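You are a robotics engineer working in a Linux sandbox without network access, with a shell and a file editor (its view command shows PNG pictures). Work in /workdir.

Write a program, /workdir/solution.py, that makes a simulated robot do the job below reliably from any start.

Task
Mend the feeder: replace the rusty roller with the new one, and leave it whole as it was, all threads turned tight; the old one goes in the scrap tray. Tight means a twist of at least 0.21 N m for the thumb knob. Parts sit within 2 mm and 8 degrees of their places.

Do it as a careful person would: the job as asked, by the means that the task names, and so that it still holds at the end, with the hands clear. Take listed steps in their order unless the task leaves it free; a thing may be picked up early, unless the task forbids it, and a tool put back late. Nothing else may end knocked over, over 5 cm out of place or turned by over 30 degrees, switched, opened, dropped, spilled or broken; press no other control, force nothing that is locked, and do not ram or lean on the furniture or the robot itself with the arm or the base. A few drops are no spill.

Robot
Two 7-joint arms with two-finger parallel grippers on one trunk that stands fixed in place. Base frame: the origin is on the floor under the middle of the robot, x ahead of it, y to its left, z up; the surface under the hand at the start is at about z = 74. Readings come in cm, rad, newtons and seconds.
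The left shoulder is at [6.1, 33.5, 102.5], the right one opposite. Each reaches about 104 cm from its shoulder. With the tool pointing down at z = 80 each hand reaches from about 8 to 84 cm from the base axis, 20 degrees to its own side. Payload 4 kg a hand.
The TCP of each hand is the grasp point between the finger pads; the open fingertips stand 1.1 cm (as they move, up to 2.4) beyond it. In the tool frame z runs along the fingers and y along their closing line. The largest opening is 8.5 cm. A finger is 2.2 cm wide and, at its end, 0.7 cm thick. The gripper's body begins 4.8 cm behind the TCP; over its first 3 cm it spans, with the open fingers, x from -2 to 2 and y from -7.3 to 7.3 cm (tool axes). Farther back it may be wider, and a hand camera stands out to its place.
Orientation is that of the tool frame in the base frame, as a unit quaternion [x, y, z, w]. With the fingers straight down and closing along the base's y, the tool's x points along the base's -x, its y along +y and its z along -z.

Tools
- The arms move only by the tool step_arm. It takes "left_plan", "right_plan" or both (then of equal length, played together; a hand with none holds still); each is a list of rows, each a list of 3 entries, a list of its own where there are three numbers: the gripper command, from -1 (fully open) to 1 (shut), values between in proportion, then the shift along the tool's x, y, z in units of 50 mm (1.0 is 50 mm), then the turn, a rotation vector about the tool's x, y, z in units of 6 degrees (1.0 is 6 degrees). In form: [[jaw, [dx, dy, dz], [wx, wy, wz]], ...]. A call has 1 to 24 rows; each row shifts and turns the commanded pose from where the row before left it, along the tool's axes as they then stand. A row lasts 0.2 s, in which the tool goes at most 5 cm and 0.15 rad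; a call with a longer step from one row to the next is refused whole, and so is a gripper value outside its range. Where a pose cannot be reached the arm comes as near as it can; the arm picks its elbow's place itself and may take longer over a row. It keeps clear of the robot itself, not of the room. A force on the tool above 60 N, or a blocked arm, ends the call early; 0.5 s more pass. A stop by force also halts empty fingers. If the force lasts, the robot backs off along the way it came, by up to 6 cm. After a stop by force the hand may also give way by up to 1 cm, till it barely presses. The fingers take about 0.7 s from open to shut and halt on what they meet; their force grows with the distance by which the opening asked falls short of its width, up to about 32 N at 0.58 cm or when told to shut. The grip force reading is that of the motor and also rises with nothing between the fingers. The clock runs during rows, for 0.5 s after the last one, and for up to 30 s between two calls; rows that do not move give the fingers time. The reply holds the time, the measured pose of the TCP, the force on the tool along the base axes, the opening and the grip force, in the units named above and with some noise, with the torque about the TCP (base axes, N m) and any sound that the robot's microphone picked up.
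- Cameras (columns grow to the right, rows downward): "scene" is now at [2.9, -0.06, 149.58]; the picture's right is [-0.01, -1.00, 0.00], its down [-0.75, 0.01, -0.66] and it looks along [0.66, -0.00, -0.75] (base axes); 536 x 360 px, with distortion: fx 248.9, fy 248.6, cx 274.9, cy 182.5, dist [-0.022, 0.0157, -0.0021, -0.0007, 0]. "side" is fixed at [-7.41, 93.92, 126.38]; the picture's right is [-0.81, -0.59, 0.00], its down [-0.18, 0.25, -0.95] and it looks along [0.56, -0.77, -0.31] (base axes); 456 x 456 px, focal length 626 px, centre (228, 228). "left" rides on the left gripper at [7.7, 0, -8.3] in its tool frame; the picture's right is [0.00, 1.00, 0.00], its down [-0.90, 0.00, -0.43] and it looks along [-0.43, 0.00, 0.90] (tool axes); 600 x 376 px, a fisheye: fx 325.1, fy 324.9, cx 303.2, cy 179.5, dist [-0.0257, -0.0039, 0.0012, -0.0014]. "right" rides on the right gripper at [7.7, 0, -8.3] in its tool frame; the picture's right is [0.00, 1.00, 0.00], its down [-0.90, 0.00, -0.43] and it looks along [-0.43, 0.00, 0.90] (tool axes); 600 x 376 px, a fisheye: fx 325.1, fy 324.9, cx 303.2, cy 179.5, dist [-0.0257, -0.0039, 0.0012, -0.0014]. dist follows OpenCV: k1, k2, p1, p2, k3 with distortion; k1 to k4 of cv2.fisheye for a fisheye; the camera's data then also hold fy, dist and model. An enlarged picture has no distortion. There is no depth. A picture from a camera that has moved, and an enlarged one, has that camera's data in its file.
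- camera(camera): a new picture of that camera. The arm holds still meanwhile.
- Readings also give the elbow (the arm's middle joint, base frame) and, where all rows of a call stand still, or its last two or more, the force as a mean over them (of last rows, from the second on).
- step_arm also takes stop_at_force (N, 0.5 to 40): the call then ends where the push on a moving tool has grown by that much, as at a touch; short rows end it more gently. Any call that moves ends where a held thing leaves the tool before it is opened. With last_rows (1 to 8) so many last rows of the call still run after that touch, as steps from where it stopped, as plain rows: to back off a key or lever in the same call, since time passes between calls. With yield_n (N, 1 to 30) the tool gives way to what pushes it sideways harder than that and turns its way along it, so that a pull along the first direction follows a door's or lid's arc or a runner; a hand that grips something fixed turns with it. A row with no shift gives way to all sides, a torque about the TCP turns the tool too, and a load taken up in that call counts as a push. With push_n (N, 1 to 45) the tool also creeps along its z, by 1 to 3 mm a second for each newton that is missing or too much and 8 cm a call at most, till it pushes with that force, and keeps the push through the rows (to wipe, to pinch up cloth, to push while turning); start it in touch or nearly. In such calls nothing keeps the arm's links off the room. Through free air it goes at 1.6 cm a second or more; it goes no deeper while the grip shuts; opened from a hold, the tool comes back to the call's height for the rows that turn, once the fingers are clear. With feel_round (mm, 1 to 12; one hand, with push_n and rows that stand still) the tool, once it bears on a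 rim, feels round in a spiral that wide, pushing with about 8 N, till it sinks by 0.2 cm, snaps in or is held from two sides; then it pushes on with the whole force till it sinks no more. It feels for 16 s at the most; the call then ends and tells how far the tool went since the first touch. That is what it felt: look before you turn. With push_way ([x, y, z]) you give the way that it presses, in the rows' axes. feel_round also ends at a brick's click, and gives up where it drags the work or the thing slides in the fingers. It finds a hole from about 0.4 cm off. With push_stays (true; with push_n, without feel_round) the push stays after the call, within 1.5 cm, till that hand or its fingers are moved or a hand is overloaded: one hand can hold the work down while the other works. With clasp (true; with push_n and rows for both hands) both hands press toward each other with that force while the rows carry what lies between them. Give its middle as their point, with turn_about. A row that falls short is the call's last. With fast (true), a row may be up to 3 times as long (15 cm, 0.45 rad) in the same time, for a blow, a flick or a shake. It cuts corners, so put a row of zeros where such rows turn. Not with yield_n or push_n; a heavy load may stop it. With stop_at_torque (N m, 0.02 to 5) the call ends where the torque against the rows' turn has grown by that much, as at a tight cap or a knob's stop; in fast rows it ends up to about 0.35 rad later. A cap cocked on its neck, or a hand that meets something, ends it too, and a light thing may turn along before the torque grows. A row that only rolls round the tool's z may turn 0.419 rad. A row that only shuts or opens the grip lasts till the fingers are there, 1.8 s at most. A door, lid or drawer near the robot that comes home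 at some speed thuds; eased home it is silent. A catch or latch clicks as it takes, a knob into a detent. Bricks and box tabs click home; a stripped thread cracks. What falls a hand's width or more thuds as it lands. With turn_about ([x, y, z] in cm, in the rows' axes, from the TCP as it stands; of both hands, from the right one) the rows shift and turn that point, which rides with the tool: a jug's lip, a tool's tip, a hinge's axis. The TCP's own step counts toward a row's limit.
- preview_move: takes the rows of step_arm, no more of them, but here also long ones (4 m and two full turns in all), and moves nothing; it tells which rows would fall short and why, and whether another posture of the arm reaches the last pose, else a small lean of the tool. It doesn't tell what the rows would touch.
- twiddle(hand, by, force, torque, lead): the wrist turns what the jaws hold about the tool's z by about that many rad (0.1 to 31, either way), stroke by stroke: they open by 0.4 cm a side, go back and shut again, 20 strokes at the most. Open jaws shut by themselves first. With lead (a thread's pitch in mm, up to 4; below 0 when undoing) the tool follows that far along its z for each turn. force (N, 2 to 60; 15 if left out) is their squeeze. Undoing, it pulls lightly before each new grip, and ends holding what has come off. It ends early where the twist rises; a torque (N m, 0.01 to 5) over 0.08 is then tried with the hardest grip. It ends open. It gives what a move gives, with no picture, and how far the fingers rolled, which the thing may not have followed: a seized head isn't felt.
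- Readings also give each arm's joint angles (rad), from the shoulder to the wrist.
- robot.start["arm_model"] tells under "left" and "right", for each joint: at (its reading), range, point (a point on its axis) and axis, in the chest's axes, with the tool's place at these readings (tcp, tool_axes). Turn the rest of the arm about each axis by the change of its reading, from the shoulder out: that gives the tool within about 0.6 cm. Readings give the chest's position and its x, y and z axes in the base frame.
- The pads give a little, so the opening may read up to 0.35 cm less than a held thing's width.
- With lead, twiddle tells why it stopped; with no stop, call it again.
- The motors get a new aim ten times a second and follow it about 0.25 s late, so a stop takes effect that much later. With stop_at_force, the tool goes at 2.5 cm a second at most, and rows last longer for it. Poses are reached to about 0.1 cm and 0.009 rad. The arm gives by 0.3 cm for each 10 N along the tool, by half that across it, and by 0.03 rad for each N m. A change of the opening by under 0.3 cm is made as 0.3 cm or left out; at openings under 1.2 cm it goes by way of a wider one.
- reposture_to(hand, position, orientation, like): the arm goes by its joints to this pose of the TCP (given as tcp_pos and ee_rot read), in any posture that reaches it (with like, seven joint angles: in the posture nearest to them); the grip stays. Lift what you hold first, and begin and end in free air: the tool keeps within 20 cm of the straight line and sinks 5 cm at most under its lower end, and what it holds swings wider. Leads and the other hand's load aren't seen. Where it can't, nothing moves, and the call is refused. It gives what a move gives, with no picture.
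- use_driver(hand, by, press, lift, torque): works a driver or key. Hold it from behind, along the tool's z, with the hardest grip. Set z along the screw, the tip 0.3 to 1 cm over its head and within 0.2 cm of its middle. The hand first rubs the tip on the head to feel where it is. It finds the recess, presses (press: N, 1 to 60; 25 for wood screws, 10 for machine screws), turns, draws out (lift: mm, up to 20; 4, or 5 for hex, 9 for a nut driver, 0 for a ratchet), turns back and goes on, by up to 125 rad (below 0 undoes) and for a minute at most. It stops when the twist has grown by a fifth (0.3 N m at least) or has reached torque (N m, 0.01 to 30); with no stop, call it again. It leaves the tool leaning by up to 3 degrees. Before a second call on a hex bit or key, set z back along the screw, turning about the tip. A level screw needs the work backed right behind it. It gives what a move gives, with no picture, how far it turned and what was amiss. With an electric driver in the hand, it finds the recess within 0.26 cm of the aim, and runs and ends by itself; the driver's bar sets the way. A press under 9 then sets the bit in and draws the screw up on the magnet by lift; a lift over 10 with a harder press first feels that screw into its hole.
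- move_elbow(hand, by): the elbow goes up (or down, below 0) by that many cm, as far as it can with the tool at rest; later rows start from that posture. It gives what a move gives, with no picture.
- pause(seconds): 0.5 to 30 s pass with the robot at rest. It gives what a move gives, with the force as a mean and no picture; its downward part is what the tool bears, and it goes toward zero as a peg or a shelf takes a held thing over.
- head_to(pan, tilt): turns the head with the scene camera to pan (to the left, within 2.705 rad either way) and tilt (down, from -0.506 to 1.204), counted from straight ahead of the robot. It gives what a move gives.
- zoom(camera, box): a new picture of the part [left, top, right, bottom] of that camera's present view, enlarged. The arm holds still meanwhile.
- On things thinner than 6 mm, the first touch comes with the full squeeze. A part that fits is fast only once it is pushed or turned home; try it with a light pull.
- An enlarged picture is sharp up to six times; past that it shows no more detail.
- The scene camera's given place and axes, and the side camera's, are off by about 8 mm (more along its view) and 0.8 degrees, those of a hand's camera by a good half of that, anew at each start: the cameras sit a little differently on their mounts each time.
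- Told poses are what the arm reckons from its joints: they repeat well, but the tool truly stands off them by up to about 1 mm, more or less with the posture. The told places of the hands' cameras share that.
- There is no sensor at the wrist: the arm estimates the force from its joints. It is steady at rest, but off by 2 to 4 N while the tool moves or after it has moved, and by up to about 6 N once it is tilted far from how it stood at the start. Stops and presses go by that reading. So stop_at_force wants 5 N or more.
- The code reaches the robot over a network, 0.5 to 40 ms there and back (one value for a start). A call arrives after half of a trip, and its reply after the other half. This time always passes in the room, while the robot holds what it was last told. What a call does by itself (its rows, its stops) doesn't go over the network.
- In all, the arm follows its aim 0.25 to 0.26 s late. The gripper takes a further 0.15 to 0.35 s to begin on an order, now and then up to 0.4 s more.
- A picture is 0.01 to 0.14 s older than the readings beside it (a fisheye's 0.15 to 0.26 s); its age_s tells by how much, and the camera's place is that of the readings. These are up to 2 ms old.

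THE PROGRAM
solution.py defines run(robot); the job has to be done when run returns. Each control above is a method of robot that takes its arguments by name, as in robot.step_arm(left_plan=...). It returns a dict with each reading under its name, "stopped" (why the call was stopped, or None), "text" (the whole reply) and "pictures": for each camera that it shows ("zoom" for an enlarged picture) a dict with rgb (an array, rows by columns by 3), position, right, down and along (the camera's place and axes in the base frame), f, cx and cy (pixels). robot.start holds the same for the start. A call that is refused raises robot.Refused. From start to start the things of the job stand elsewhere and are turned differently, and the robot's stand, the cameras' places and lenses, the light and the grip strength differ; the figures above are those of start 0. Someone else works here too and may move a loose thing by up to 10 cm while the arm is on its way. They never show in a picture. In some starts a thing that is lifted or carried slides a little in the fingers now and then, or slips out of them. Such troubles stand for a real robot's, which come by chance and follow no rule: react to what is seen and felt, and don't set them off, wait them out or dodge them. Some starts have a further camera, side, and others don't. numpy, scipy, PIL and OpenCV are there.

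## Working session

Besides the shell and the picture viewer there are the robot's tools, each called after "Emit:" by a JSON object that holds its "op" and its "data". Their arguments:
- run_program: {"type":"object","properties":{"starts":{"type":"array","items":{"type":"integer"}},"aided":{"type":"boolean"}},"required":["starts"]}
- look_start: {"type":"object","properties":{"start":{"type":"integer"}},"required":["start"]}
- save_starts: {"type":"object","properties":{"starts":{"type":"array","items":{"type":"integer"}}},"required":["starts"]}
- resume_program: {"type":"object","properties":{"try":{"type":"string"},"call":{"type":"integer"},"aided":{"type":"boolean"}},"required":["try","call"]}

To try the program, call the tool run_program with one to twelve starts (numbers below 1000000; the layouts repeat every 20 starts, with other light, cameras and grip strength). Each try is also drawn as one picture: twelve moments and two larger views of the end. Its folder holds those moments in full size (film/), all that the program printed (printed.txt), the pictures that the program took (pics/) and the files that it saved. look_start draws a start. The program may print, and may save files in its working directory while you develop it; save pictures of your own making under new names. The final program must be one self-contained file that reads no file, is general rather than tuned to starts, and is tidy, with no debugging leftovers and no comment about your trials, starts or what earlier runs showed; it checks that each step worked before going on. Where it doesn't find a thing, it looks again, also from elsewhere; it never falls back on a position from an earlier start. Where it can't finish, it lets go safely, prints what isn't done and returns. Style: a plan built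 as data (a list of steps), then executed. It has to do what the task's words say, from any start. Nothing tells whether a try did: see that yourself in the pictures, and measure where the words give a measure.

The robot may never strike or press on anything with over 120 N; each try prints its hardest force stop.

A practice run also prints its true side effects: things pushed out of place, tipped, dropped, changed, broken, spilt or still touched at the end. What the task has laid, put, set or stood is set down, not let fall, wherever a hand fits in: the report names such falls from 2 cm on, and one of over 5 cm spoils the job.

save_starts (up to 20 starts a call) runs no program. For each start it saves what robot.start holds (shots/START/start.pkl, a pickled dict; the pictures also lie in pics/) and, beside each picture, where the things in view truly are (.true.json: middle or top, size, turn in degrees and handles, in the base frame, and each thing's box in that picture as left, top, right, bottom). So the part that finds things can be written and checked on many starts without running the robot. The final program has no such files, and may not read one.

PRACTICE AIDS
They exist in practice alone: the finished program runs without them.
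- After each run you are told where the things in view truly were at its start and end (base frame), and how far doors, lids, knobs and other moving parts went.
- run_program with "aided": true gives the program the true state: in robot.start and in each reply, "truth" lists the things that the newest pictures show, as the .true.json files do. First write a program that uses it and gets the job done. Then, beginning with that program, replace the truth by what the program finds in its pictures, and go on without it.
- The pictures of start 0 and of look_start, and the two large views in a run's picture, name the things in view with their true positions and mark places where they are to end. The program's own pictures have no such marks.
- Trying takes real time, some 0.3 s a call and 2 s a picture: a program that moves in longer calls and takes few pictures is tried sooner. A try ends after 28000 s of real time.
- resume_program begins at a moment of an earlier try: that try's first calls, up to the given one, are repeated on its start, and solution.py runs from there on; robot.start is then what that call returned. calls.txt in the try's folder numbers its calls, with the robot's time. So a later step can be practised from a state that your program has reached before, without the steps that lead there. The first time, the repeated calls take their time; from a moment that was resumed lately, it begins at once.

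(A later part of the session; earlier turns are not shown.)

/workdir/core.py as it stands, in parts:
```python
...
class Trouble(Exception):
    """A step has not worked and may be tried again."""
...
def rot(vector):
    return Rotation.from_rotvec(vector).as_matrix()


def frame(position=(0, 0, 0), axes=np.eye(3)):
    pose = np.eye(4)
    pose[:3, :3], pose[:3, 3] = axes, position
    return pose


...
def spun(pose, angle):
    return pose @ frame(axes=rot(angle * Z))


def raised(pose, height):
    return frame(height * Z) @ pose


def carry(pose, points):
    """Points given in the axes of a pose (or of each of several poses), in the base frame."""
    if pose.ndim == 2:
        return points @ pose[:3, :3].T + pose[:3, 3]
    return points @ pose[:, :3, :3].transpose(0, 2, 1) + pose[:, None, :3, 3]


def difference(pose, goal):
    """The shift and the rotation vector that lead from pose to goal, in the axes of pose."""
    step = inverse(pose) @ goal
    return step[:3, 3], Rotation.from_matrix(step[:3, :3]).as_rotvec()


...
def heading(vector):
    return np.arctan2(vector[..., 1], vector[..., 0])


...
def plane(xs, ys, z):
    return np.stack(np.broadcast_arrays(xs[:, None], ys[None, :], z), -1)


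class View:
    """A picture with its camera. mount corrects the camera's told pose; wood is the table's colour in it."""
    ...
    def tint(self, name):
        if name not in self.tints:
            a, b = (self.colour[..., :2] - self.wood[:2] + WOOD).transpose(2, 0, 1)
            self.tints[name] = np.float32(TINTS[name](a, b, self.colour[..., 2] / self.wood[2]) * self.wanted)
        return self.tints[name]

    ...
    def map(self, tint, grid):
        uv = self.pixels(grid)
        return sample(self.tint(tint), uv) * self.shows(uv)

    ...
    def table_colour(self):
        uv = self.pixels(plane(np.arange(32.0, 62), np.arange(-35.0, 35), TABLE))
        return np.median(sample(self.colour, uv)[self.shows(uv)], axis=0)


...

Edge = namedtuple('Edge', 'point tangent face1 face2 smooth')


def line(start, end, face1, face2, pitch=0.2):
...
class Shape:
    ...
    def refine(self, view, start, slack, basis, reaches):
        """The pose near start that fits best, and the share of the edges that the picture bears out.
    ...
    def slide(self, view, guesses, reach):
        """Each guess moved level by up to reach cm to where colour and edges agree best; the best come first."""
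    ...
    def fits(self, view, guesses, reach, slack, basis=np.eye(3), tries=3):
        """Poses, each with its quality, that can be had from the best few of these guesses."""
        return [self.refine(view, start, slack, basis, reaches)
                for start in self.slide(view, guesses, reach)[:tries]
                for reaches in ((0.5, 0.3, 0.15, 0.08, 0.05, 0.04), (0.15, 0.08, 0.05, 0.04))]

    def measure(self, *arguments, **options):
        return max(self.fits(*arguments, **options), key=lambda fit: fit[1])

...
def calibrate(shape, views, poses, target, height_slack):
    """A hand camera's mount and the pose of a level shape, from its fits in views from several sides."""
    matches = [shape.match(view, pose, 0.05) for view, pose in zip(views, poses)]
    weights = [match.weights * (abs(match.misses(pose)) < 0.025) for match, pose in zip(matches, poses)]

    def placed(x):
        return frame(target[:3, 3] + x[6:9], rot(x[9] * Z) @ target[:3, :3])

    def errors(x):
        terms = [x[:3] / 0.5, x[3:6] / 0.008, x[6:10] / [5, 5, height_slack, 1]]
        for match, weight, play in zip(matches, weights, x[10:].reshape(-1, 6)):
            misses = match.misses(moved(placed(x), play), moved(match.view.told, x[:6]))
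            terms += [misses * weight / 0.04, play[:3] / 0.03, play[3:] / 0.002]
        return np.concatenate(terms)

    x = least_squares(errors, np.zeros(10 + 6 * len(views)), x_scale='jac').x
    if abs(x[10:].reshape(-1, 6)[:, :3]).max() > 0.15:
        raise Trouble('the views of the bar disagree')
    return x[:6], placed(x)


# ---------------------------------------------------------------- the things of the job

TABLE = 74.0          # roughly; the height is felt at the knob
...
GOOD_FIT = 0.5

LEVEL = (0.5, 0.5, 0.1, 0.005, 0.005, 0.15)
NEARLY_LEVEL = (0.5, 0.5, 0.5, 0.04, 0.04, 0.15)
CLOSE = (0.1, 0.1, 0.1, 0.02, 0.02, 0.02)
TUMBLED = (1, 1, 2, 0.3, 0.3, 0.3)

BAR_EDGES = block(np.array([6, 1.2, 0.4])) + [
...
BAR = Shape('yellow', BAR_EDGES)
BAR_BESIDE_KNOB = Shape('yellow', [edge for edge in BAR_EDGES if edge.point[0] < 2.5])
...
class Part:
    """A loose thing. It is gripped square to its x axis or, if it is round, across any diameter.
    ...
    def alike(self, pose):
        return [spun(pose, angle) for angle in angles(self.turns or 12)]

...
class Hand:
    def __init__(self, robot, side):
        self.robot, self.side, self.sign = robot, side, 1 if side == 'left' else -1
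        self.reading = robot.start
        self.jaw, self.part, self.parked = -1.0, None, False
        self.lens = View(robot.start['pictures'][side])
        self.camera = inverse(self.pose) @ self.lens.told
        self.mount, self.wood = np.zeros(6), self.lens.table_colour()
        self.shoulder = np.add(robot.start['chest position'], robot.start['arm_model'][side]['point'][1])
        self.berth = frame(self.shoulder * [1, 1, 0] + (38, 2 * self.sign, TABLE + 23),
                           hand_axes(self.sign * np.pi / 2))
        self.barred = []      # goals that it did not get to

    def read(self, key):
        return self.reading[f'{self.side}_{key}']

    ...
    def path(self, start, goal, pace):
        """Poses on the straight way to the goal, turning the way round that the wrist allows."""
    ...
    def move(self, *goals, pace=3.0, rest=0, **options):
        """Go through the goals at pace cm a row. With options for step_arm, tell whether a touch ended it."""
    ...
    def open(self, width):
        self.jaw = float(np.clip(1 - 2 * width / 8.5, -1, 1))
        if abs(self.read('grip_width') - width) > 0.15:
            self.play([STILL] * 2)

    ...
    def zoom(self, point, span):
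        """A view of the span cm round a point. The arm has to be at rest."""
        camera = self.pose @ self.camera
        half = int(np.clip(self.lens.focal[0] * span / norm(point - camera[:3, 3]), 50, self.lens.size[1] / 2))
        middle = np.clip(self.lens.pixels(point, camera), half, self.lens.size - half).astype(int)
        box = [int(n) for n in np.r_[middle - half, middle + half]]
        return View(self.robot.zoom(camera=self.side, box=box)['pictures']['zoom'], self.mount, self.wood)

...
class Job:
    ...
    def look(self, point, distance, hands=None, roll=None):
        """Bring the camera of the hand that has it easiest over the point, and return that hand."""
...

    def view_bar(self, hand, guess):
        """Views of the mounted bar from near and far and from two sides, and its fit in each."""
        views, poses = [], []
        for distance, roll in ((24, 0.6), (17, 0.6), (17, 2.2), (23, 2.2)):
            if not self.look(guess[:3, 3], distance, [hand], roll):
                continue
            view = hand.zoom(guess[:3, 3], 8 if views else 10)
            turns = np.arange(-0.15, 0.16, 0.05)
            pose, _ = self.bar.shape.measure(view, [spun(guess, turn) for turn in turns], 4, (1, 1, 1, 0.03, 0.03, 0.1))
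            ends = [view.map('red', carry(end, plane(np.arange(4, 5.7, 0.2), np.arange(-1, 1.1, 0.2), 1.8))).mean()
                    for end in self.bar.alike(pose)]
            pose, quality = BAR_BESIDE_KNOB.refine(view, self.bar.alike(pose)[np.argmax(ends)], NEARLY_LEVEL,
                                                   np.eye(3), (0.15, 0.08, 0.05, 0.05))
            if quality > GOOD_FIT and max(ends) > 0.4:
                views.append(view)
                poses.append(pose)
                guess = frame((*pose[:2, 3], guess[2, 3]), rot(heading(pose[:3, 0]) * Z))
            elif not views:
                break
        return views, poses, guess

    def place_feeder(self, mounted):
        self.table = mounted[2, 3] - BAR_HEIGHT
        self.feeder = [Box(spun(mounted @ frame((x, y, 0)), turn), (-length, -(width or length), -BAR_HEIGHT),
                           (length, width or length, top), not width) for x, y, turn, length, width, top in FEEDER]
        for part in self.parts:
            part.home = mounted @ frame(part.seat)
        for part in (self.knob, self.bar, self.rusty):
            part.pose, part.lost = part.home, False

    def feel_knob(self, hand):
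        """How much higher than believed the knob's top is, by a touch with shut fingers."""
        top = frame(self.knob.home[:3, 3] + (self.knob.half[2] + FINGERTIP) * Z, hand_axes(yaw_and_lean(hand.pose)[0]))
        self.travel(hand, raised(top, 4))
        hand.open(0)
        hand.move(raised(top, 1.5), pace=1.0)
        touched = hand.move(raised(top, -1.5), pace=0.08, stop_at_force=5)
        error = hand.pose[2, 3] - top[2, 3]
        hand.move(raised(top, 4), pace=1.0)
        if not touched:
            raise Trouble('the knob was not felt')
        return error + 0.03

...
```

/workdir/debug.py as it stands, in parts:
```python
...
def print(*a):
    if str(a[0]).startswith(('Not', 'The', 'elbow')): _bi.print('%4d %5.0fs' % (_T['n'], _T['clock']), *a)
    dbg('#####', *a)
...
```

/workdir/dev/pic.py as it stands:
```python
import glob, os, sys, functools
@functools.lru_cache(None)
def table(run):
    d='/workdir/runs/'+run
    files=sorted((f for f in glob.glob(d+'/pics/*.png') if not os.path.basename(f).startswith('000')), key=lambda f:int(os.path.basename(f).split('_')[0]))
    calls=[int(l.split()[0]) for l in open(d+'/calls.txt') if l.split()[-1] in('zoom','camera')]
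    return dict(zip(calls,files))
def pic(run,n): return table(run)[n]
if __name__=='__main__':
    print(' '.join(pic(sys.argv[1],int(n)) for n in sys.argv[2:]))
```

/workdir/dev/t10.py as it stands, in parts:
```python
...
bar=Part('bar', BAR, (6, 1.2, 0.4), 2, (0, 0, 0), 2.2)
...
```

View /workdir/v/a.png

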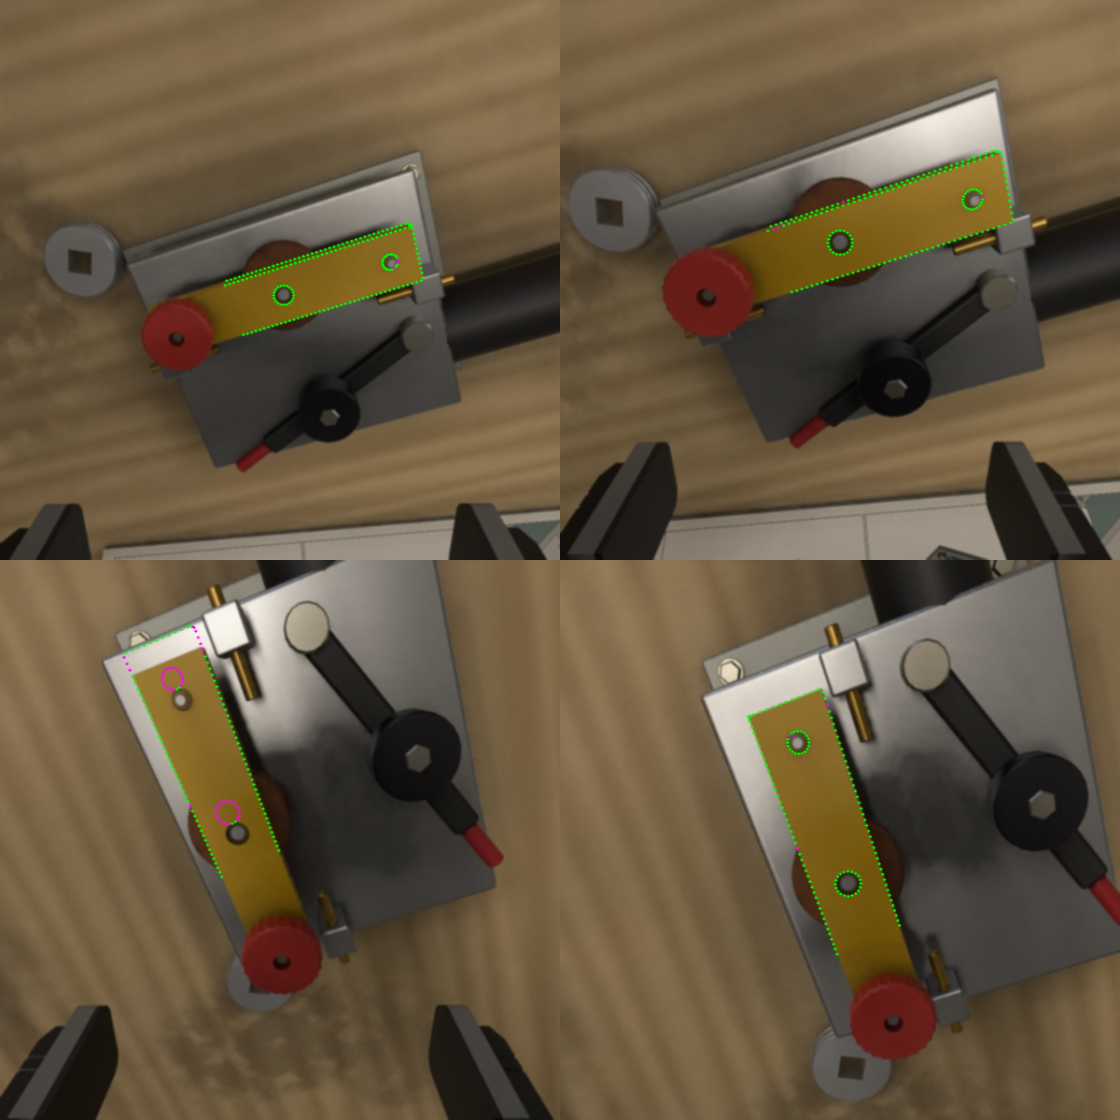

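```bash
cd /workdir && python3 - <<'E'
s=open('core.py').read()
old=s[s.index("    def view_bar(self, hand, guess):"):s.index("    def place_feeder(self, mounted):")]
new='''    def fit_mounted_bar(self, view, guess):
        """The pose of the bar, with x toward the knob, and the quality of that fit; 0 if no knob is on it."""
        guesses = [spun(guess, turn) for turn in np.arange(-0.15, 0.16, 0.05)]
        ways = self.bar.alike(BAR.measure(view, guesses, 4, (1, 1, 1, 0.03, 0.03, 0.1))[0])
        knob = plane(np.arange(4, 5.7, 0.2), np.arange(-1, 1.1, 0.2), 1.8)
        reds = [view.map('red', carry(way, knob)).mean() for way in ways]
        starts = [ways[np.argmax(reds)] @ frame(shift * X) for shift in np.arange(-1.5, 1.6, 0.25)]
        pose, quality = max((BAR_BESIDE_KNOB.refine(view, start, NEARLY_LEVEL, np.eye(3), FINE) for start in starts),
                            key=lambda fit: fit[1])
        return pose, quality * (max(reds) > 0.4)

    def view_bar(self, hand, guess):
        """Views of the mounted bar from near and far and from two sides, and its fit in each."""
        views, poses = [], []
        for distance, roll in ((24, 0.6), (17, 0.6), (17, 2.2), (23, 2.2)):
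            if not self.look(guess[:3, 3], distance, [hand], roll):
                continue
            view = hand.zoom(guess[:3, 3], 8 if views else 10)
            pose, quality = self.fit_mounted_bar(view, guess)
            if quality > GOOD_FIT:
                views.append(view)
                poses.append(pose)
                guess = frame((*pose[:2, 3], guess[2, 3]), rot(heading(pose[:3, 0]) * Z))
            elif not views:
                break
        return views, poses, guess

'''
s=s.replace(old,new)
old="""                for reaches in ((0.5, 0.3, 0.15, 0.08, 0.05, 0.04), (0.15, 0.08, 0.05, 0.04))]
"""
new="""                for reaches in (ROUGH + FINE, FINE)]
"""
assert old in s
s=s.replace(old,new)
old="""Edge = namedtuple('Edge', 'point tangent face1 face2 smooth')
"""
new="""Edge = namedtuple('Edge', 'point tangent face1 face2 smooth')
ROUGH, FINE = (0.5, 0.3), (0.15, 0.08, 0.05, 0.04)  # how far from an edge the rounds of a fit look for it
"""
assert old in s
s=s.replace(old,new)
old="""        return [self.refine(view, start, slack, basis, reaches)
                for start in self.slide(view, guesses, reach)[:tries]
                for reaches in (ROUGH + FINE, FINE)]
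"""
new="""        return [self.refine(view, start, slack, basis, reaches)
                for start in self.slide(view, guesses, reach)[:tries] for reaches in (ROUGH + FINE, FINE)]
"""
assert old in s
s=s.replace(old,new)
open('core.py','w').write(s)
E
cat > dev/t11.py <<'E'
import sys, json, cv2, glob, os, re, numpy as np
sys.path[:0]=['/workdir','/workdir/dev']
from core import *
import core
from pic import pic, table
np.set_printoptions(suppress=True, precision=2)
def load(f):
    d=json.load(open(f[:-4]+'.json')); d['rgb']=cv2.imread(f)[...,::-1]; return d
class J: bar=Part('bar', BAR, (6, 1.2, 0.4), 2, (0, 0, 0), 2.2)
POS={0:(61.3,-1),1:(56.3,-11),2:(56.3,-11),3:(56.3,-16),4:(51.3,-6),5:(61.3,-16),6:(66.3,-1),7:(61.3,-11),8:(66.3,-11),9:(51.3,-11),10:(56.3,-1),11:(51.3,-1),16:(66.3,-11),17:(61.3,-1),18:(61.3,-1),19:(61.3,-1)}
ls=core.least_squares
def spy(*a,**k):
    r=ls(*a,**k); spy.play=abs(r.x[10:].reshape(-1,6)[:,:3]).max(); return r
core.least_squares=spy
for d in sorted(sum((glob.glob('/workdir/runs/%s_start*'%n) for n in sys.argv[1:]),[])):
    run=os.path.basename(d); lay=int(run.split('start')[1])%20
    if lay not in POS: continue
    true=frame((*POS[lay],81.3), rot(-np.pi/2*Z))
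    wood=View(load(f'{d}/pics/000_right.png')).table_colour()
    calls=[n for n in sorted(table(run)) if load(pic(run,n))['position'][2]<125]
    for group in (calls[:4],calls[4:8]):
        views=[];poses=[];guess=true;qs=[]
        for n in group:
            view=View(load(pic(run,n)),wood=wood)
            pose,q=Job.fit_mounted_bar(J,view,guess); qs.append(q)
            if q>0.5: views.append(view);poses.append(pose); guess = frame((*pose[:2, 3], guess[2, 3]), rot(heading(pose[:3, 0]) * Z))
        try: out=calibrate(BAR_BESIDE_KNOB,views,poses,guess,1e-3)[1][:2,3]-true[:2,3]
        except Exception as t: out=t
        print(run,np.array(qs),'play %.3f'%spy.play,out,end=' | ')
    print(flush=True)
E
(python3 dev/t11.py 027 025 > /tmp/a.txt &  python3 dev/t11.py 026 024 > /tmp/b.txt; wait); cat /tmp/a.txt /tmp/b.txt
```

```text
025_start64 [0.93 0.94 0.95 0.95] play 0.006 [ 0.05 -0.07] | 025_start64 [0.93 0.92 0.9  0.92] play 0.014 [ 0.06 -0.01] | 
025_start65 [0.84 0.95 0.96 0.95] play 0.015 [-0.07  0.09] | 025_start65 [0.84 0.82 0.86 0.92] play 0.019 [-0.1  -0.02] | 
025_start66 [0.96 0.97 0.95 0.96] play 0.011 [-0.02 -0.07] | 025_start66 [0.96 0.97 0.95 0.93] play 0.014 [ 0.11 -0.04] | 
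025_start67 [0.93 0.92 0.95 0.95] play 0.017 [0.05 0.08] | 025_start67 [0.89 0.96 0.91 0.92] play 0.029 [-0.03  0.04] | 
025_start68 [0.96 0.96 0.96 0.96] play 0.008 [0.15 0.1 ] | 025_start68 [0.93 0.87 0.81 0.87] play 0.021 [0.09 0.08] | 
025_start69 [0.92 0.92 0.94 0.95] play 0.015 [0.   0.02] | 025_start69 [0.94 0.96 0.93 0.97] play 0.011 [ 0.13 -0.08] | 
025_start70 [0.94 0.95 0.94 0.96] play 0.013 [-0.09 -0.05] | 025_start70 [0.96 0.95 0.95 0.94] play 0.015 [-0.09 -0.06] | 
025_start71 [0.92 0.92 0.92 0.93] play 0.027 [0.14 0.01] | 025_start71 [0.93 0.95 0.94 0.9 ] play 0.010 [0.16 0.11] | 
027_start100 [0.95 0.96 0.95 0.96] play 0.011 [-0.02 -0.03] | 027_start100 [0.95 0.93 0.94 0.93] play 0.015 [ 0.01 -0.08] | 
027_start101 [0.93 0.95 0.95 0.97] play 0.018 [0.01 0.03] | 027_start101 [0.9  0.94 0.9  0.9 ] play 0.016 [ 0.14 -0.02] | 
027_start102 [0.93 0.92 0.95 0.95] play 0.009 [-0.02 -0.06] | 027_start102 [0.93 0.95 0.93 0.9 ] play 0.019 [ 0.15 -0.07] | 
027_start103 [0.92 0.92 0.95 0.94] play 0.015 [ 0.09 -0.01] | 027_start103 [0.9  0.96 0.95 0.94] play 0.018 [0.05 0.13] | 
027_start104 [0.89 0.96 0.96 0.97] play 0.015 [-0.04  0.09] | 027_start104 [0.94 0.96 0.92 0.96] play 0.013 [-0.16  0.02] | 
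027_start105 [0.95 0.94 0.78 0.95] play 0.149 [-0.06 -0.01] | 027_start105 [0.95 0.95 0.79 0.94] play 0.143 [-0.06 -0.01] | 
027_start106 [0.9  0.96 0.95 0.95] play 0.027 [-0.11  0.13] | 027_start106 [0.92 0.97 0.93 0.94] play 0.021 [-0.12 -0.03] | 
027_start107 [0.97 0.95 0.97 0.96] play 0.012 [-0.04 -0.05] | 027_start107 [0.92 0.95 0.94 0.96] play 0.018 [-0.15 -0.21] | 
027_start108 [0.89 0.92 0.95 0.93] play 0.024 [-0.03  0.04] | 027_start108 [0.95 0.93 0.96 0.96] play 0.012 [-0.1   0.08] | 
027_start109 [0.94 0.94 0.94 0.96] play 0.015 [ 0.21 -0.17] | 027_start109 [0.93 0.96 0.91 0.89] play 0.013 [ 0.12 -0.01] | 
027_start110 [0.96 0.95 0.95 0.97] play 0.008 [ 0.07 -0.09] | 027_start110 [0.93 0.95 0.87 0.87] play 0.008 [ 0.12 -0.02] | 
027_start111 [0.94 0.96 0.95 0.95] play 0.013 [-0.12 -0.06] | 027_start111 [0.87 0.92 0.91 0.9 ] play 0.018 [ 0.01 -0.02] | 
024_start56 [0.94 0.94 0.95 0.96] play 0.022 [-0.02 -0.07] | 024_start56 [0.95 0.93 0.92 0.95] play 0.020 [-0.04 -0.07] | 
024_start57 [0.92 0.91 0.93 0.94] play 0.016 [-0.05 -0.03] | 024_start57 [0.9  0.92 0.89 0.92] play 0.017 [-0.05 -0.12] | 
024_start58 [0.9  0.93 0.92 0.95] play 0.023 [-0.07  0.07] | 024_start58 [0.92 0.96 0.92 0.95] play 0.011 [-0.09  0.02] | 
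024_start59 [0.95 0.92 0.95 0.96] play 0.021 [-0.03  0.2 ] | 024_start59 [0.95 0.93 0.94 0.94] play 0.012 [-0.11  0.15] | 
024_start60 [0.94 0.93 0.95 0.96] play 0.013 [0.05 0.08] | 024_start60 [0.91 0.92 0.9  0.93] play 0.014 [0.04 0.12] | 
024_start61 [0.86 0.94 0.94 0.95] play 0.017 [0.11 0.07] | 024_start61 [0.96 0.95 0.96 0.92] play 0.017 [0.12 0.13] | 
024_start62 [0.8  0.94 0.95 0.96] play 0.017 [-0.03  0.09] | 024_start62 [0.93 0.95 0.94 0.91] play 0.010 [-0.01  0.13] | 
024_start63 [0.71 0.91 0.95 0.94] play 0.021 [0.05 0.13] | 024_start63 [0.89 0.94 0.95 0.9 ] play 0.019 [-0.03  0.19] | 
026_start76 [0.9  0.95 0.95 0.95] play 0.012 [-0.09 -0.01] | 026_start76 [0.93 0.94 0.95 0.95] play 0.015 [-0.06 -0.06] | 
026_start77 [0.92 0.94 0.93 0.96] play 0.014 [0.   0.04] | 026_start77 [0.91 0.93 0.91 0.94] play 0.016 [-0.07  0.19] | 
026_start78 [0.95 0.94 0.97 0.97] play 0.005 [ 0.   -0.03] | 026_start78 [0.94 0.95 0.95 0.94] play 0.023 [ 0.03 -0.  ] | 
026_start79 [0.9  0.95 0.93 0.95] play 0.022 [ 0.02 -0.03] | 026_start79 [0.92 0.93 0.91 0.93] play 0.012 [0.16 0.05] | 
026_start80 [0.95 0.95 0.95 0.96] play 0.016 [-0.06  0.17] | 026_start80 [0.9  0.93 0.94 0.93] play 0.016 [-0.12 -0.01] | 
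026_start81 [0.95 0.95 0.95 0.97] play 0.014 [-0.02  0.04] | 026_start81 [0.92 0.95 0.93 0.91] play 0.014 [ 0.03 -0.15] | 
026_start82 [0.97 0.96 0.96 0.96] play 0.009 [0.06 0.01] | 026_start82 [0.91 0.94 0.88 0.9 ] play 0.014 [ 0.08 -0.04] | 
026_start83 [0.97 0.94 0.97 0.95] play 0.013 [-0.08 -0.01] | 026_start83 [0.87 0.94 0.94 0.94] play 0.012 [-0.14 -0.14] | 
026_start84 [0.96 0.96 0.95 0.97] play 0.009 [0.06 0.09] | 026_start84 [0.94 0.95 0.93 0.95] play 0.014 [-0.01  0.14] | 
026_start85 [0.97 0.95 0.96 0.96] play 0.010 [0.2  0.02] | 026_start85 [0.87 0.91 0.91 0.94] play 0.018 [0.12 0.26] | 
026_start86 [0.94 0.96 0.95 0.96] play 0.017 [-0.09  0.06] | 026_start86 [0.94 0.96 0.94 0.94] play 0.014 [ 0.13 -0.05] | 
026_start87 [0.98 0.96 0.96 0.96] play 0.009 [ 0.04 -0.02] | 026_start87 [0.91 0.97 0.92 0.92] play 0.019 [ 0.1  -0.09] | 
```

```bash
cd /workdir && cat > dev/t12.py <<'E'
import sys, json, cv2, numpy as np
sys.path[:0]=['/workdir','/workdir/dev']
from core import *
from pic import pic
np.set_printoptions(suppress=True, precision=2)
def load(f):
    d=json.load(open(f[:-4]+'.json')); d['rgb']=cv2.imread(f)[...,::-1]; return d
run='027_start105'; true=frame((61.3,-16,81.3), rot(-np.pi/2*Z))
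wood=View(load(f'/workdir/runs/{run}/pics/000_right.png')).table_colour()
view=View(load(pic(run,10)),wood=wood)
guess=frame((62.32,-16.65,81.3),true[:3,:3])
guesses = [spun(guess, turn) for turn in np.arange(-0.15, 0.16, 0.05)]
print([ (p[:3,3]-true[:3,3]) for p in BAR.slide(view,guesses,4)[:3]])
for p,q in BAR.fits(view, guesses, 4, (1, 1, 1, 0.03, 0.03, 0.1)): print(p[:3,3]-true[:3,3],np.degrees(difference(true,p)[1]),round(q,2))
p0=BAR.measure(view, guesses, 4, (1, 1, 1, 0.03, 0.03, 0.1))[0]
for s in np.arange(-1.5,1.6,0.25):
    p,q=BAR_BESIDE_KNOB.refine(view,p0@frame(s*X),NEARLY_LEVEL,np.eye(3),FINE); print(s,p[:3,3]-true[:3,3],np.degrees(difference(true,p)[1]),round(q,2))
print('beside')
for p,q in BAR_BESIDE_KNOB.fits(view, guesses, 4, (1, 1, 1, 0.03, 0.03, 0.1)): print(p[:3,3]-true[:3,3],np.degrees(difference(true,p)[1]),round(q,2))
cv2.imwrite('v/a.png',np.uint8(255*view.tint('yellow')))
E
python3 dev/t12.py
```

```text
[array([-0.45, -0.68,  0.  ]), array([-0.5 ,  1.23,  0.  ]), array([-0.48, -0.75,  0.  ])]
[-0.74 -0.42 -1.15] [-0.17  1.42 -0.39] 0.44
[-0.46 -0.64 -0.11] [-0.22 -0.26  0.12] 0.37
[-0.71  1.2  -1.02] [ 0.11  0.4  -0.07] 0.36
[-0.58  1.12 -0.38] [ 0.25 -0.47  0.85] 0.26
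[-0.74 -0.42 -1.15] [-0.21  1.51 -0.43] 0.46
[-0.42 -0.77  0.2 ] [-0.05 -0.11 -1.84] 0.23
-1.5 [-0.85  1.16 -1.54] [-0.9   0.65 -0.09] 0.47
-1.25 [-0.85  0.71 -1.56] [-0.71  0.25  0.03] 0.48
-1.0 [-0.85  0.63 -1.55] [-0.71  0.21  0.01] 0.48
-0.75 [-0.85  0.5  -1.55] [-0.61  0.19  0.03] 0.51
-0.5 [-0.85  0.22 -1.56] [-0.46 -0.33  0.16] 0.58
-0.25 [-0.85 -0.14 -1.54] [-0.67 -0.1   0.1 ] 0.55
0.0 [-0.84 -0.37 -1.52] [-1.01  0.15  0.03] 0.63
0.25 [-0.84 -0.8  -1.53] [-0.73  0.11  0.02] 0.57
0.5 [-0.83 -1.03 -1.48] [-1.48 -0.45  0.19] 0.78
0.75 [-0.68 -1.08 -0.92] [-0.68  0.2   0.02] 0.72
1.0 [-0.85 -1.41 -1.55] [-0.31 -0.4   0.2 ] 0.57
1.25 [-0.84 -1.72 -1.53] [-0.39 -0.51  0.22] 0.52
1.5 [-0.84 -1.99 -1.52] [-0.46 -0.46  0.21] 0.55
beside
[-0.67 -1.08 -0.89] [-0.34 -0.43  0.18] 0.75
[-0.62 -1.33 -0.62] [-0.39 -0.33  1.43] 0.25
[-0.67 -1.08 -0.9 ] [-0.34 -0.39  0.16] 0.74
[-0.62 -1.42  0.12] [-0.1  -0.04 -0.61] 0.21
[-0.67 -1.08 -0.89] [-0.34 -0.46  0.18] 0.75
[-0.41 -1.51 -0.18] [-0.02 -0.03  4.19] 0.15
```

```bash
cd /workdir && python3 - <<'E'
s=open('core.py').read()
old=s[s.index("    def fit_mounted_bar(self, view, guess):"):s.index("    def place_feeder(self, mounted):")]
new='''    def fit_mounted_bar(self, view, guess):
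        """The pose of the bar, with x toward the knob, and the quality of that fit; 0 if no knob is on it."""
        guesses = [spun(guess, turn) for turn in np.arange(-0.15, 0.16, 0.05)]
        ways = self.bar.alike(BAR.measure(view, guesses, 4, AFAR)[0])
        knob = plane(np.arange(4, 5.7, 0.2), np.arange(-1, 1.1, 0.2), 1.8)
        reds = [view.map('red', carry(way, knob)).mean() for way in ways]
        end = np.argmax(reds)
        fits = BAR_BESIDE_KNOB.fits(view, [self.bar.alike(guess)[end] for guess in guesses], 4, AFAR)
        pose, quality = max((BAR_BESIDE_KNOB.refine(view, start, NEARLY_LEVEL, np.eye(3), FINE)
                             for start in [ways[end], *(pose for pose, _ in fits)]), key=lambda fit: fit[1])
        return pose, quality * (reds[end] > 0.4)

    def view_bar(self, hand, guess):
        """Views of the mounted bar from near and far and from two sides, and its fit in each."""
        views, poses = [], []
        one_side, other_side = next(hand.sides)
        for distance, roll in ((24, one_side), (17, one_side), (17, other_side), (23, other_side)):
            if not self.look(guess[:3, 3], distance, [hand], roll):
                continue
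            view = hand.zoom(guess[:3, 3], 8 if views else 10)
            pose, quality = self.fit_mounted_bar(view, guess)
            if quality > GOOD_FIT:
                views.append(view)
                poses.append(pose)
                guess = frame((*pose[:2, 3], guess[2, 3]), rot(heading(pose[:3, 0]) * Z))
            elif not views:
                break
        return views, poses, guess

'''
s=s.replace(old,new)
old="""TUMBLED = (1, 1, 2, 0.3, 0.3, 0.3)
"""
new="""AFAR = (1, 1, 1, 0.03, 0.03, 0.1)
TUMBLED = (1, 1, 2, 0.3, 0.3, 0.3)
"""
assert old in s
s=s.replace(old,new)
old="""LEVEL = (0.5, 0.5, 0.1, 0.005, 0.005, 0.15)
"""
new="""# the shifts and turns by which a fit may be expected to differ from its guess
LEVEL = (0.5, 0.5, 0.1, 0.005, 0.005, 0.15)
"""
assert s.count("\n"+old)==1
s=s.replace("\n"+old,"\n"+new)
old="""        self.barred = []      # goals that it did not get to
"""
new="""        self.barred = []      # goals that it did not get to
        self.sides = itertools.cycle(((0.6, 2.2), (0.9, 2.6), (0.4, 1.8)))  # rolls for calibrating its camera
"""
assert old in s
s=s.replace(old,new)
old='''    x = least_squares(errors, np.zeros(10 + 6 * len(views)), x_scale='jac').x
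    if abs(x[10:].reshape(-1, 6)[:, :3]).max() > 0.15:
        raise Trouble('the views of the bar disagree')
    return x[:6], placed(x)
'''
new='''    x = least_squares(errors, np.zeros(10 + 6 * len(views)), x_scale='jac').x
    if abs(x[10:].reshape(-1, 6)[:, :3]).max() < 0.08:
        return x[:6], placed(x)
    if len(views) < 4:
        raise Trouble('the views of the bar disagree')
    better = np.argsort([weight.mean() for weight in weights])[1:]
    return calibrate(shape, [views[i] for i in better], [poses[i] for i in better], target, height_slack)
'''
assert old in s
s=s.replace(old,new)
old='''    """A hand camera's mount and the pose of a level shape, from its fits in views from several sides."""
'''
new='''    """A hand camera's mount and the pose of a level shape, from its fits in views from several sides.

    If they disagree, the view with the worst fit is left out.
    """
'''
assert old in s
s=s.replace(old,new)
open('core.py','w').write(s)
E
(python3 dev/t11.py 027 025 > /tmp/a.txt &  python3 dev/t11.py 026 024 > /tmp/b.txt; wait); cat /tmp/a.txt /tmp/b.txt | sed 's/| 0[0-9]*_start[0-9]*/|/'; sed -i 's/^        ends = .*$//; s/^        pose, q0 = .*$/        q0=0/; s/^        pose, q = BAR_BESIDE.*$/        pose,q=Job.fit_mounted_bar(type("J",(),{"bar":bar}),view,guess); ends=0/' dev/t10.py;  python3 dev/t10.py 027_start105 61.3,-16,81.3 6,8,10,12 17,19,21,23 28,30,32,34 39,41,43,45 50,52,54,56 61,63,65,67 75,77,79,81 | grep -v "^ \[\|^play"
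```

```text
025_start64 [0.93 0.94 0.95 0.95] play 0.006 [ 0.05 -0.07] | [0.93 0.92 0.9  0.92] play 0.014 [ 0.06 -0.01] | 
025_start65 [0.86 0.95 0.96 0.96] play 0.015 [-0.07  0.09] | [0.84 0.83 0.86 0.93] play 0.019 [-0.1  -0.02] | 
025_start66 [0.96 0.97 0.95 0.96] play 0.010 [-0.02 -0.07] | [0.96 0.97 0.95 0.93] play 0.014 [ 0.11 -0.04] | 
025_start67 [0.94 0.92 0.95 0.95] play 0.017 [0.05 0.08] | [0.89 0.96 0.91 0.92] play 0.029 [-0.03  0.04] | 
025_start68 [0.96 0.96 0.96 0.96] play 0.008 [0.15 0.1 ] | [0.93 0.87 0.81 0.87] play 0.021 [0.09 0.08] | 
025_start69 [0.92 0.92 0.94 0.95] play 0.015 [0.   0.02] | [0.94 0.96 0.93 0.96] play 0.011 [ 0.13 -0.08] | 
025_start70 [0.94 0.95 0.94 0.96] play 0.013 [-0.09 -0.05] | [0.96 0.95 0.95 0.94] play 0.015 [-0.09 -0.06] | 
025_start71 [0.92 0.92 0.92 0.93] play 0.028 [0.14 0.01] | [0.93 0.95 0.94 0.9 ] play 0.010 [0.16 0.11] | 
027_start100 [0.95 0.96 0.95 0.96] play 0.011 [-0.02 -0.03] | [0.95 0.93 0.94 0.93] play 0.015 [ 0.01 -0.08] | 
027_start101 [0.93 0.95 0.95 0.97] play 0.018 [0.01 0.03] | [0.9  0.94 0.9  0.9 ] play 0.015 [ 0.14 -0.02] | 
027_start102 [0.93 0.92 0.95 0.96] play 0.009 [-0.02 -0.06] | [0.94 0.95 0.93 0.9 ] play 0.019 [ 0.15 -0.07] | 
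027_start103 [0.92 0.92 0.95 0.94] play 0.015 [ 0.09 -0.01] | [0.9  0.96 0.95 0.94] play 0.018 [0.05 0.13] | 
027_start104 [0.89 0.96 0.96 0.97] play 0.015 [-0.04  0.09] | [0.94 0.96 0.92 0.96] play 0.013 [-0.16  0.02] | 
027_start105 [0.95 0.94 0.72 0.95] play 0.020 [-0.05 -0.06] | [0.95 0.95 0.74 0.94] play 0.012 [-0.06 -0.05] | 
027_start106 [0.9  0.96 0.95 0.95] play 0.027 [-0.11  0.13] | [0.92 0.97 0.93 0.94] play 0.021 [-0.12 -0.03] | 
027_start107 [0.97 0.95 0.97 0.96] play 0.012 [-0.04 -0.05] | [0.92 0.95 0.95 0.96] play 0.018 [-0.15 -0.21] | 
027_start108 [0.89 0.92 0.95 0.93] play 0.024 [-0.03  0.04] | [0.95 0.93 0.96 0.96] play 0.012 [-0.1   0.08] | 
027_start109 [0.94 0.94 0.94 0.96] play 0.015 [ 0.21 -0.17] | [0.93 0.96 0.91 0.9 ] play 0.013 [ 0.12 -0.01] | 
027_start110 [0.96 0.95 0.95 0.97] play 0.008 [ 0.07 -0.09] | [0.93 0.95 0.87 0.87] play 0.008 [ 0.12 -0.02] | 
027_start111 [0.94 0.96 0.95 0.95] play 0.013 [-0.12 -0.06] | [0.87 0.92 0.91 0.91] play 0.018 [ 0.01 -0.02] | 
024_start56 [0.94 0.94 0.95 0.96] play 0.022 [-0.02 -0.07] | [0.95 0.93 0.92 0.95] play 0.020 [-0.04 -0.07] | 
024_start57 [0.92 0.91 0.93 0.94] play 0.016 [-0.05 -0.03] | [0.91 0.92 0.89 0.92] play 0.017 [-0.05 -0.12] | 
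024_start58 [0.9  0.93 0.92 0.95] play 0.023 [-0.07  0.07] | [0.93 0.96 0.92 0.95] play 0.011 [-0.09  0.02] | 
024_start59 [0.95 0.92 0.95 0.96] play 0.021 [-0.03  0.2 ] | [0.95 0.93 0.94 0.94] play 0.012 [-0.11  0.15] | 
024_start60 [0.94 0.93 0.95 0.96] play 0.013 [0.05 0.08] | [0.91 0.92 0.9  0.93] play 0.014 [0.04 0.12] | 
024_start61 [0.87 0.94 0.94 0.95] play 0.017 [0.11 0.07] | [0.96 0.95 0.97 0.92] play 0.017 [0.12 0.13] | 
024_start62 [0.8  0.94 0.95 0.96] play 0.017 [-0.03  0.09] | [0.93 0.95 0.94 0.91] play 0.010 [-0.01  0.13] | 
024_start63 [0.73 0.91 0.95 0.94] play 0.022 [0.04 0.13] | [0.89 0.94 0.95 0.9 ] play 0.019 [-0.03  0.19] | 
026_start76 [0.9  0.95 0.95 0.95] play 0.013 [-0.09 -0.01] | [0.93 0.94 0.95 0.95] play 0.015 [-0.06 -0.06] | 
026_start77 [0.92 0.94 0.93 0.96] play 0.014 [0.   0.04] | [0.91 0.93 0.91 0.94] play 0.016 [-0.07  0.19] | 
026_start78 [0.95 0.94 0.97 0.97] play 0.005 [ 0.   -0.03] | [0.94 0.95 0.95 0.94] play 0.023 [ 0.03 -0.  ] | 
026_start79 [0.9  0.95 0.93 0.95] play 0.022 [ 0.02 -0.03] | [0.92 0.93 0.91 0.93] play 0.011 [0.16 0.05] | 
026_start80 [0.95 0.95 0.95 0.96] play 0.016 [-0.06  0.17] | [0.9  0.93 0.94 0.93] play 0.015 [-0.12 -0.01] | 
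026_start81 [0.95 0.95 0.95 0.97] play 0.014 [-0.02  0.04] | [0.92 0.96 0.93 0.91] play 0.014 [ 0.03 -0.15] | 
026_start82 [0.97 0.96 0.96 0.96] play 0.009 [0.06 0.01] | [0.91 0.94 0.88 0.91] play 0.014 [ 0.08 -0.04] | 
026_start83 [0.97 0.94 0.97 0.95] play 0.013 [-0.08 -0.01] | [0.87 0.94 0.94 0.94] play 0.012 [-0.14 -0.14] | 
026_start84 [0.96 0.96 0.95 0.97] play 0.010 [0.06 0.09] | [0.94 0.95 0.93 0.96] play 0.014 [-0.01  0.14] | 
026_start85 [0.97 0.96 0.96 0.96] play 0.010 [0.2  0.02] | [0.87 0.91 0.91 0.94] play 0.018 [0.12 0.26] | 
026_start86 [0.94 0.97 0.95 0.96] play 0.017 [-0.09  0.06] | [0.94 0.96 0.94 0.94] play 0.014 [ 0.13 -0.05] | 
026_start87 [0.98 0.96 0.96 0.96] play 0.009 [ 0.04 -0.02] | [0.91 0.97 0.92 0.92] play 0.019 [ 0.1  -0.09] | 
6 q 0.00 0.95 [ 1.045 -0.642 -0.808] [ 0.806 -0.469  0.126] 0
8 q 0.00 0.94 [ 1.022 -0.654 -0.86 ] [ 1.089 -0.141  0.22 ] 0
10 q 0.00 0.72 [-0.672 -1.083 -0.89 ] [-0.559 -0.571  0.193] 0
12 q 0.00 0.95 [-0.667 -1.166 -0.891] [-0.782 -0.101  0.148] 0
mount [ 0.257 -0.838 -0.595  0.01  -0.001 -0.001] 
-> [-0.049 -0.057 -0.745]
17 q 0.00 0.95 [ 1.05  -0.657 -0.801] [ 0.812 -0.342  0.146] 0
19 q 0.00 0.95 [ 1.015 -0.649 -0.853] [ 0.971 -0.221  0.186] 0
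21 q 0.00 0.74 [-0.807 -1.253 -1.429] [-1.54  -1.243  0.364] 0
23 q 0.00 0.94 [-0.692 -1.151 -0.878] [-0.784 -0.036  0.108] 0
mount [ 0.379 -0.89  -0.697  0.009 -0.007 -0.001] 
mount [ 0.229 -0.857 -0.58   0.009  0.001  0.001] 
-> [-0.056 -0.051 -0.744]
28 q 0.00 0.96 [ 1.044 -0.652 -0.823] [ 0.929 -0.369  0.128] 0
30 q 0.00 0.94 [ 1.039 -0.666 -0.815] [ 1.048 -0.177  0.188] 0
32 q 0.00 0.69 [-0.67  -1.068 -0.884] [-0.415 -0.589  0.197] 0
34 q 0.00 0.94 [-0.675 -1.138 -0.873] [-1.064 -0.278  0.154] 0
mount [ 0.278 -0.855 -0.622  0.008 -0.001 -0.001] 
-> [-0.034 -0.041 -0.705]
39 q 0.00 0.96 [ 1.041 -0.66  -0.8  ] [ 0.835 -0.523  0.085] 0
41 q 0.00 0.96 [ 1.008 -0.657 -0.877] [ 0.997 -0.152  0.178] 0
43 q 0.00 0.71 [-0.681 -1.078 -0.869] [-0.638 -0.627  0.216] 0
45 q 0.00 0.94 [-0.669 -1.159 -0.879] [-0.831  0.019  0.124] 0
mount [ 0.268 -0.831 -0.585  0.01  -0.001 -0.   ] 
-> [-0.05  -0.06  -0.746]
50 q 0.00 0.96 [ 1.084 -0.662 -0.805] [ 0.871 -0.624  0.057] 0
52 q 0.00 0.93 [ 1.02  -0.648 -0.843] [ 0.998 -0.031  0.21 ] 0
54 q 0.00 0.69 [-0.68  -1.089 -0.896] [-0.413 -0.438  0.161] 0
56 q 0.00 0.95 [-0.686 -1.159 -0.879] [-1.024 -0.005  0.093] 0
mount [ 0.247 -0.829 -0.597  0.011  0.    -0.001] 
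-> [-0.044 -0.047 -0.74 ]
61 q 0.00 0.95 [ 1.062 -0.656 -0.783] [ 0.861 -0.608  0.064] 0
63 q 0.00 0.95 [ 1.014 -0.661 -0.854] [ 1.112 -0.13   0.191] 0
65 q 0.00 0.74 [-0.695 -1.067 -0.878] [-0.465 -0.622  0.21 ] 0
67 q 0.00 0.71 [-0.671 -1.143 -0.877] [-0.686  0.132  0.048] 0
mount [ 0.33  -0.817 -0.601  0.01  -0.004 -0.001] 
-> [-0.033 -0.056 -0.713]
75 q 0.00 0.89 [ 0.455  0.085 -0.654] [ 0.966 -0.26   0.147] 0
77 q 0.00 0.91 [ 0.54   0.001 -0.665] [0.555 0.342 0.447] 0
79 q 0.00 0.92 [ 0.156  0.014 -0.765] [-0.018  0.176  0.315] 0
81 q 0.00 0.94 [ 0.102  0.002 -0.734] [ 0.179 -0.042  0.256] 0
mount [-0.138  0.209 -0.596  0.003 -0.003 -0.004] 
-> [ 0.201 -0.025 -0.08 ]
```

```bash
cd /workdir && python3 - <<'E'
s=open('core.py').read()
old="""        hand.move(raised(top, 1.5), pace=1.0)
        touched = hand.move(raised(top, -1.5), pace=0.08, stop_at_force=5)
"""
new="""        hand.move(raised(top, 2.2), pace=1.0)
        touched = hand.move(raised(top, -2.2), pace=0.08, stop_at_force=5)
"""
assert old in s
s=s.replace(old,new)
open('core.py','w').write(s)
E
awk 'length>120' core.py; cp core.py solution.py && python3 -m py_compile solution.py && md5sum solution.py
```

```text
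47cbc4b8cd703ef39f924d1bd23e038c  solution.py
```

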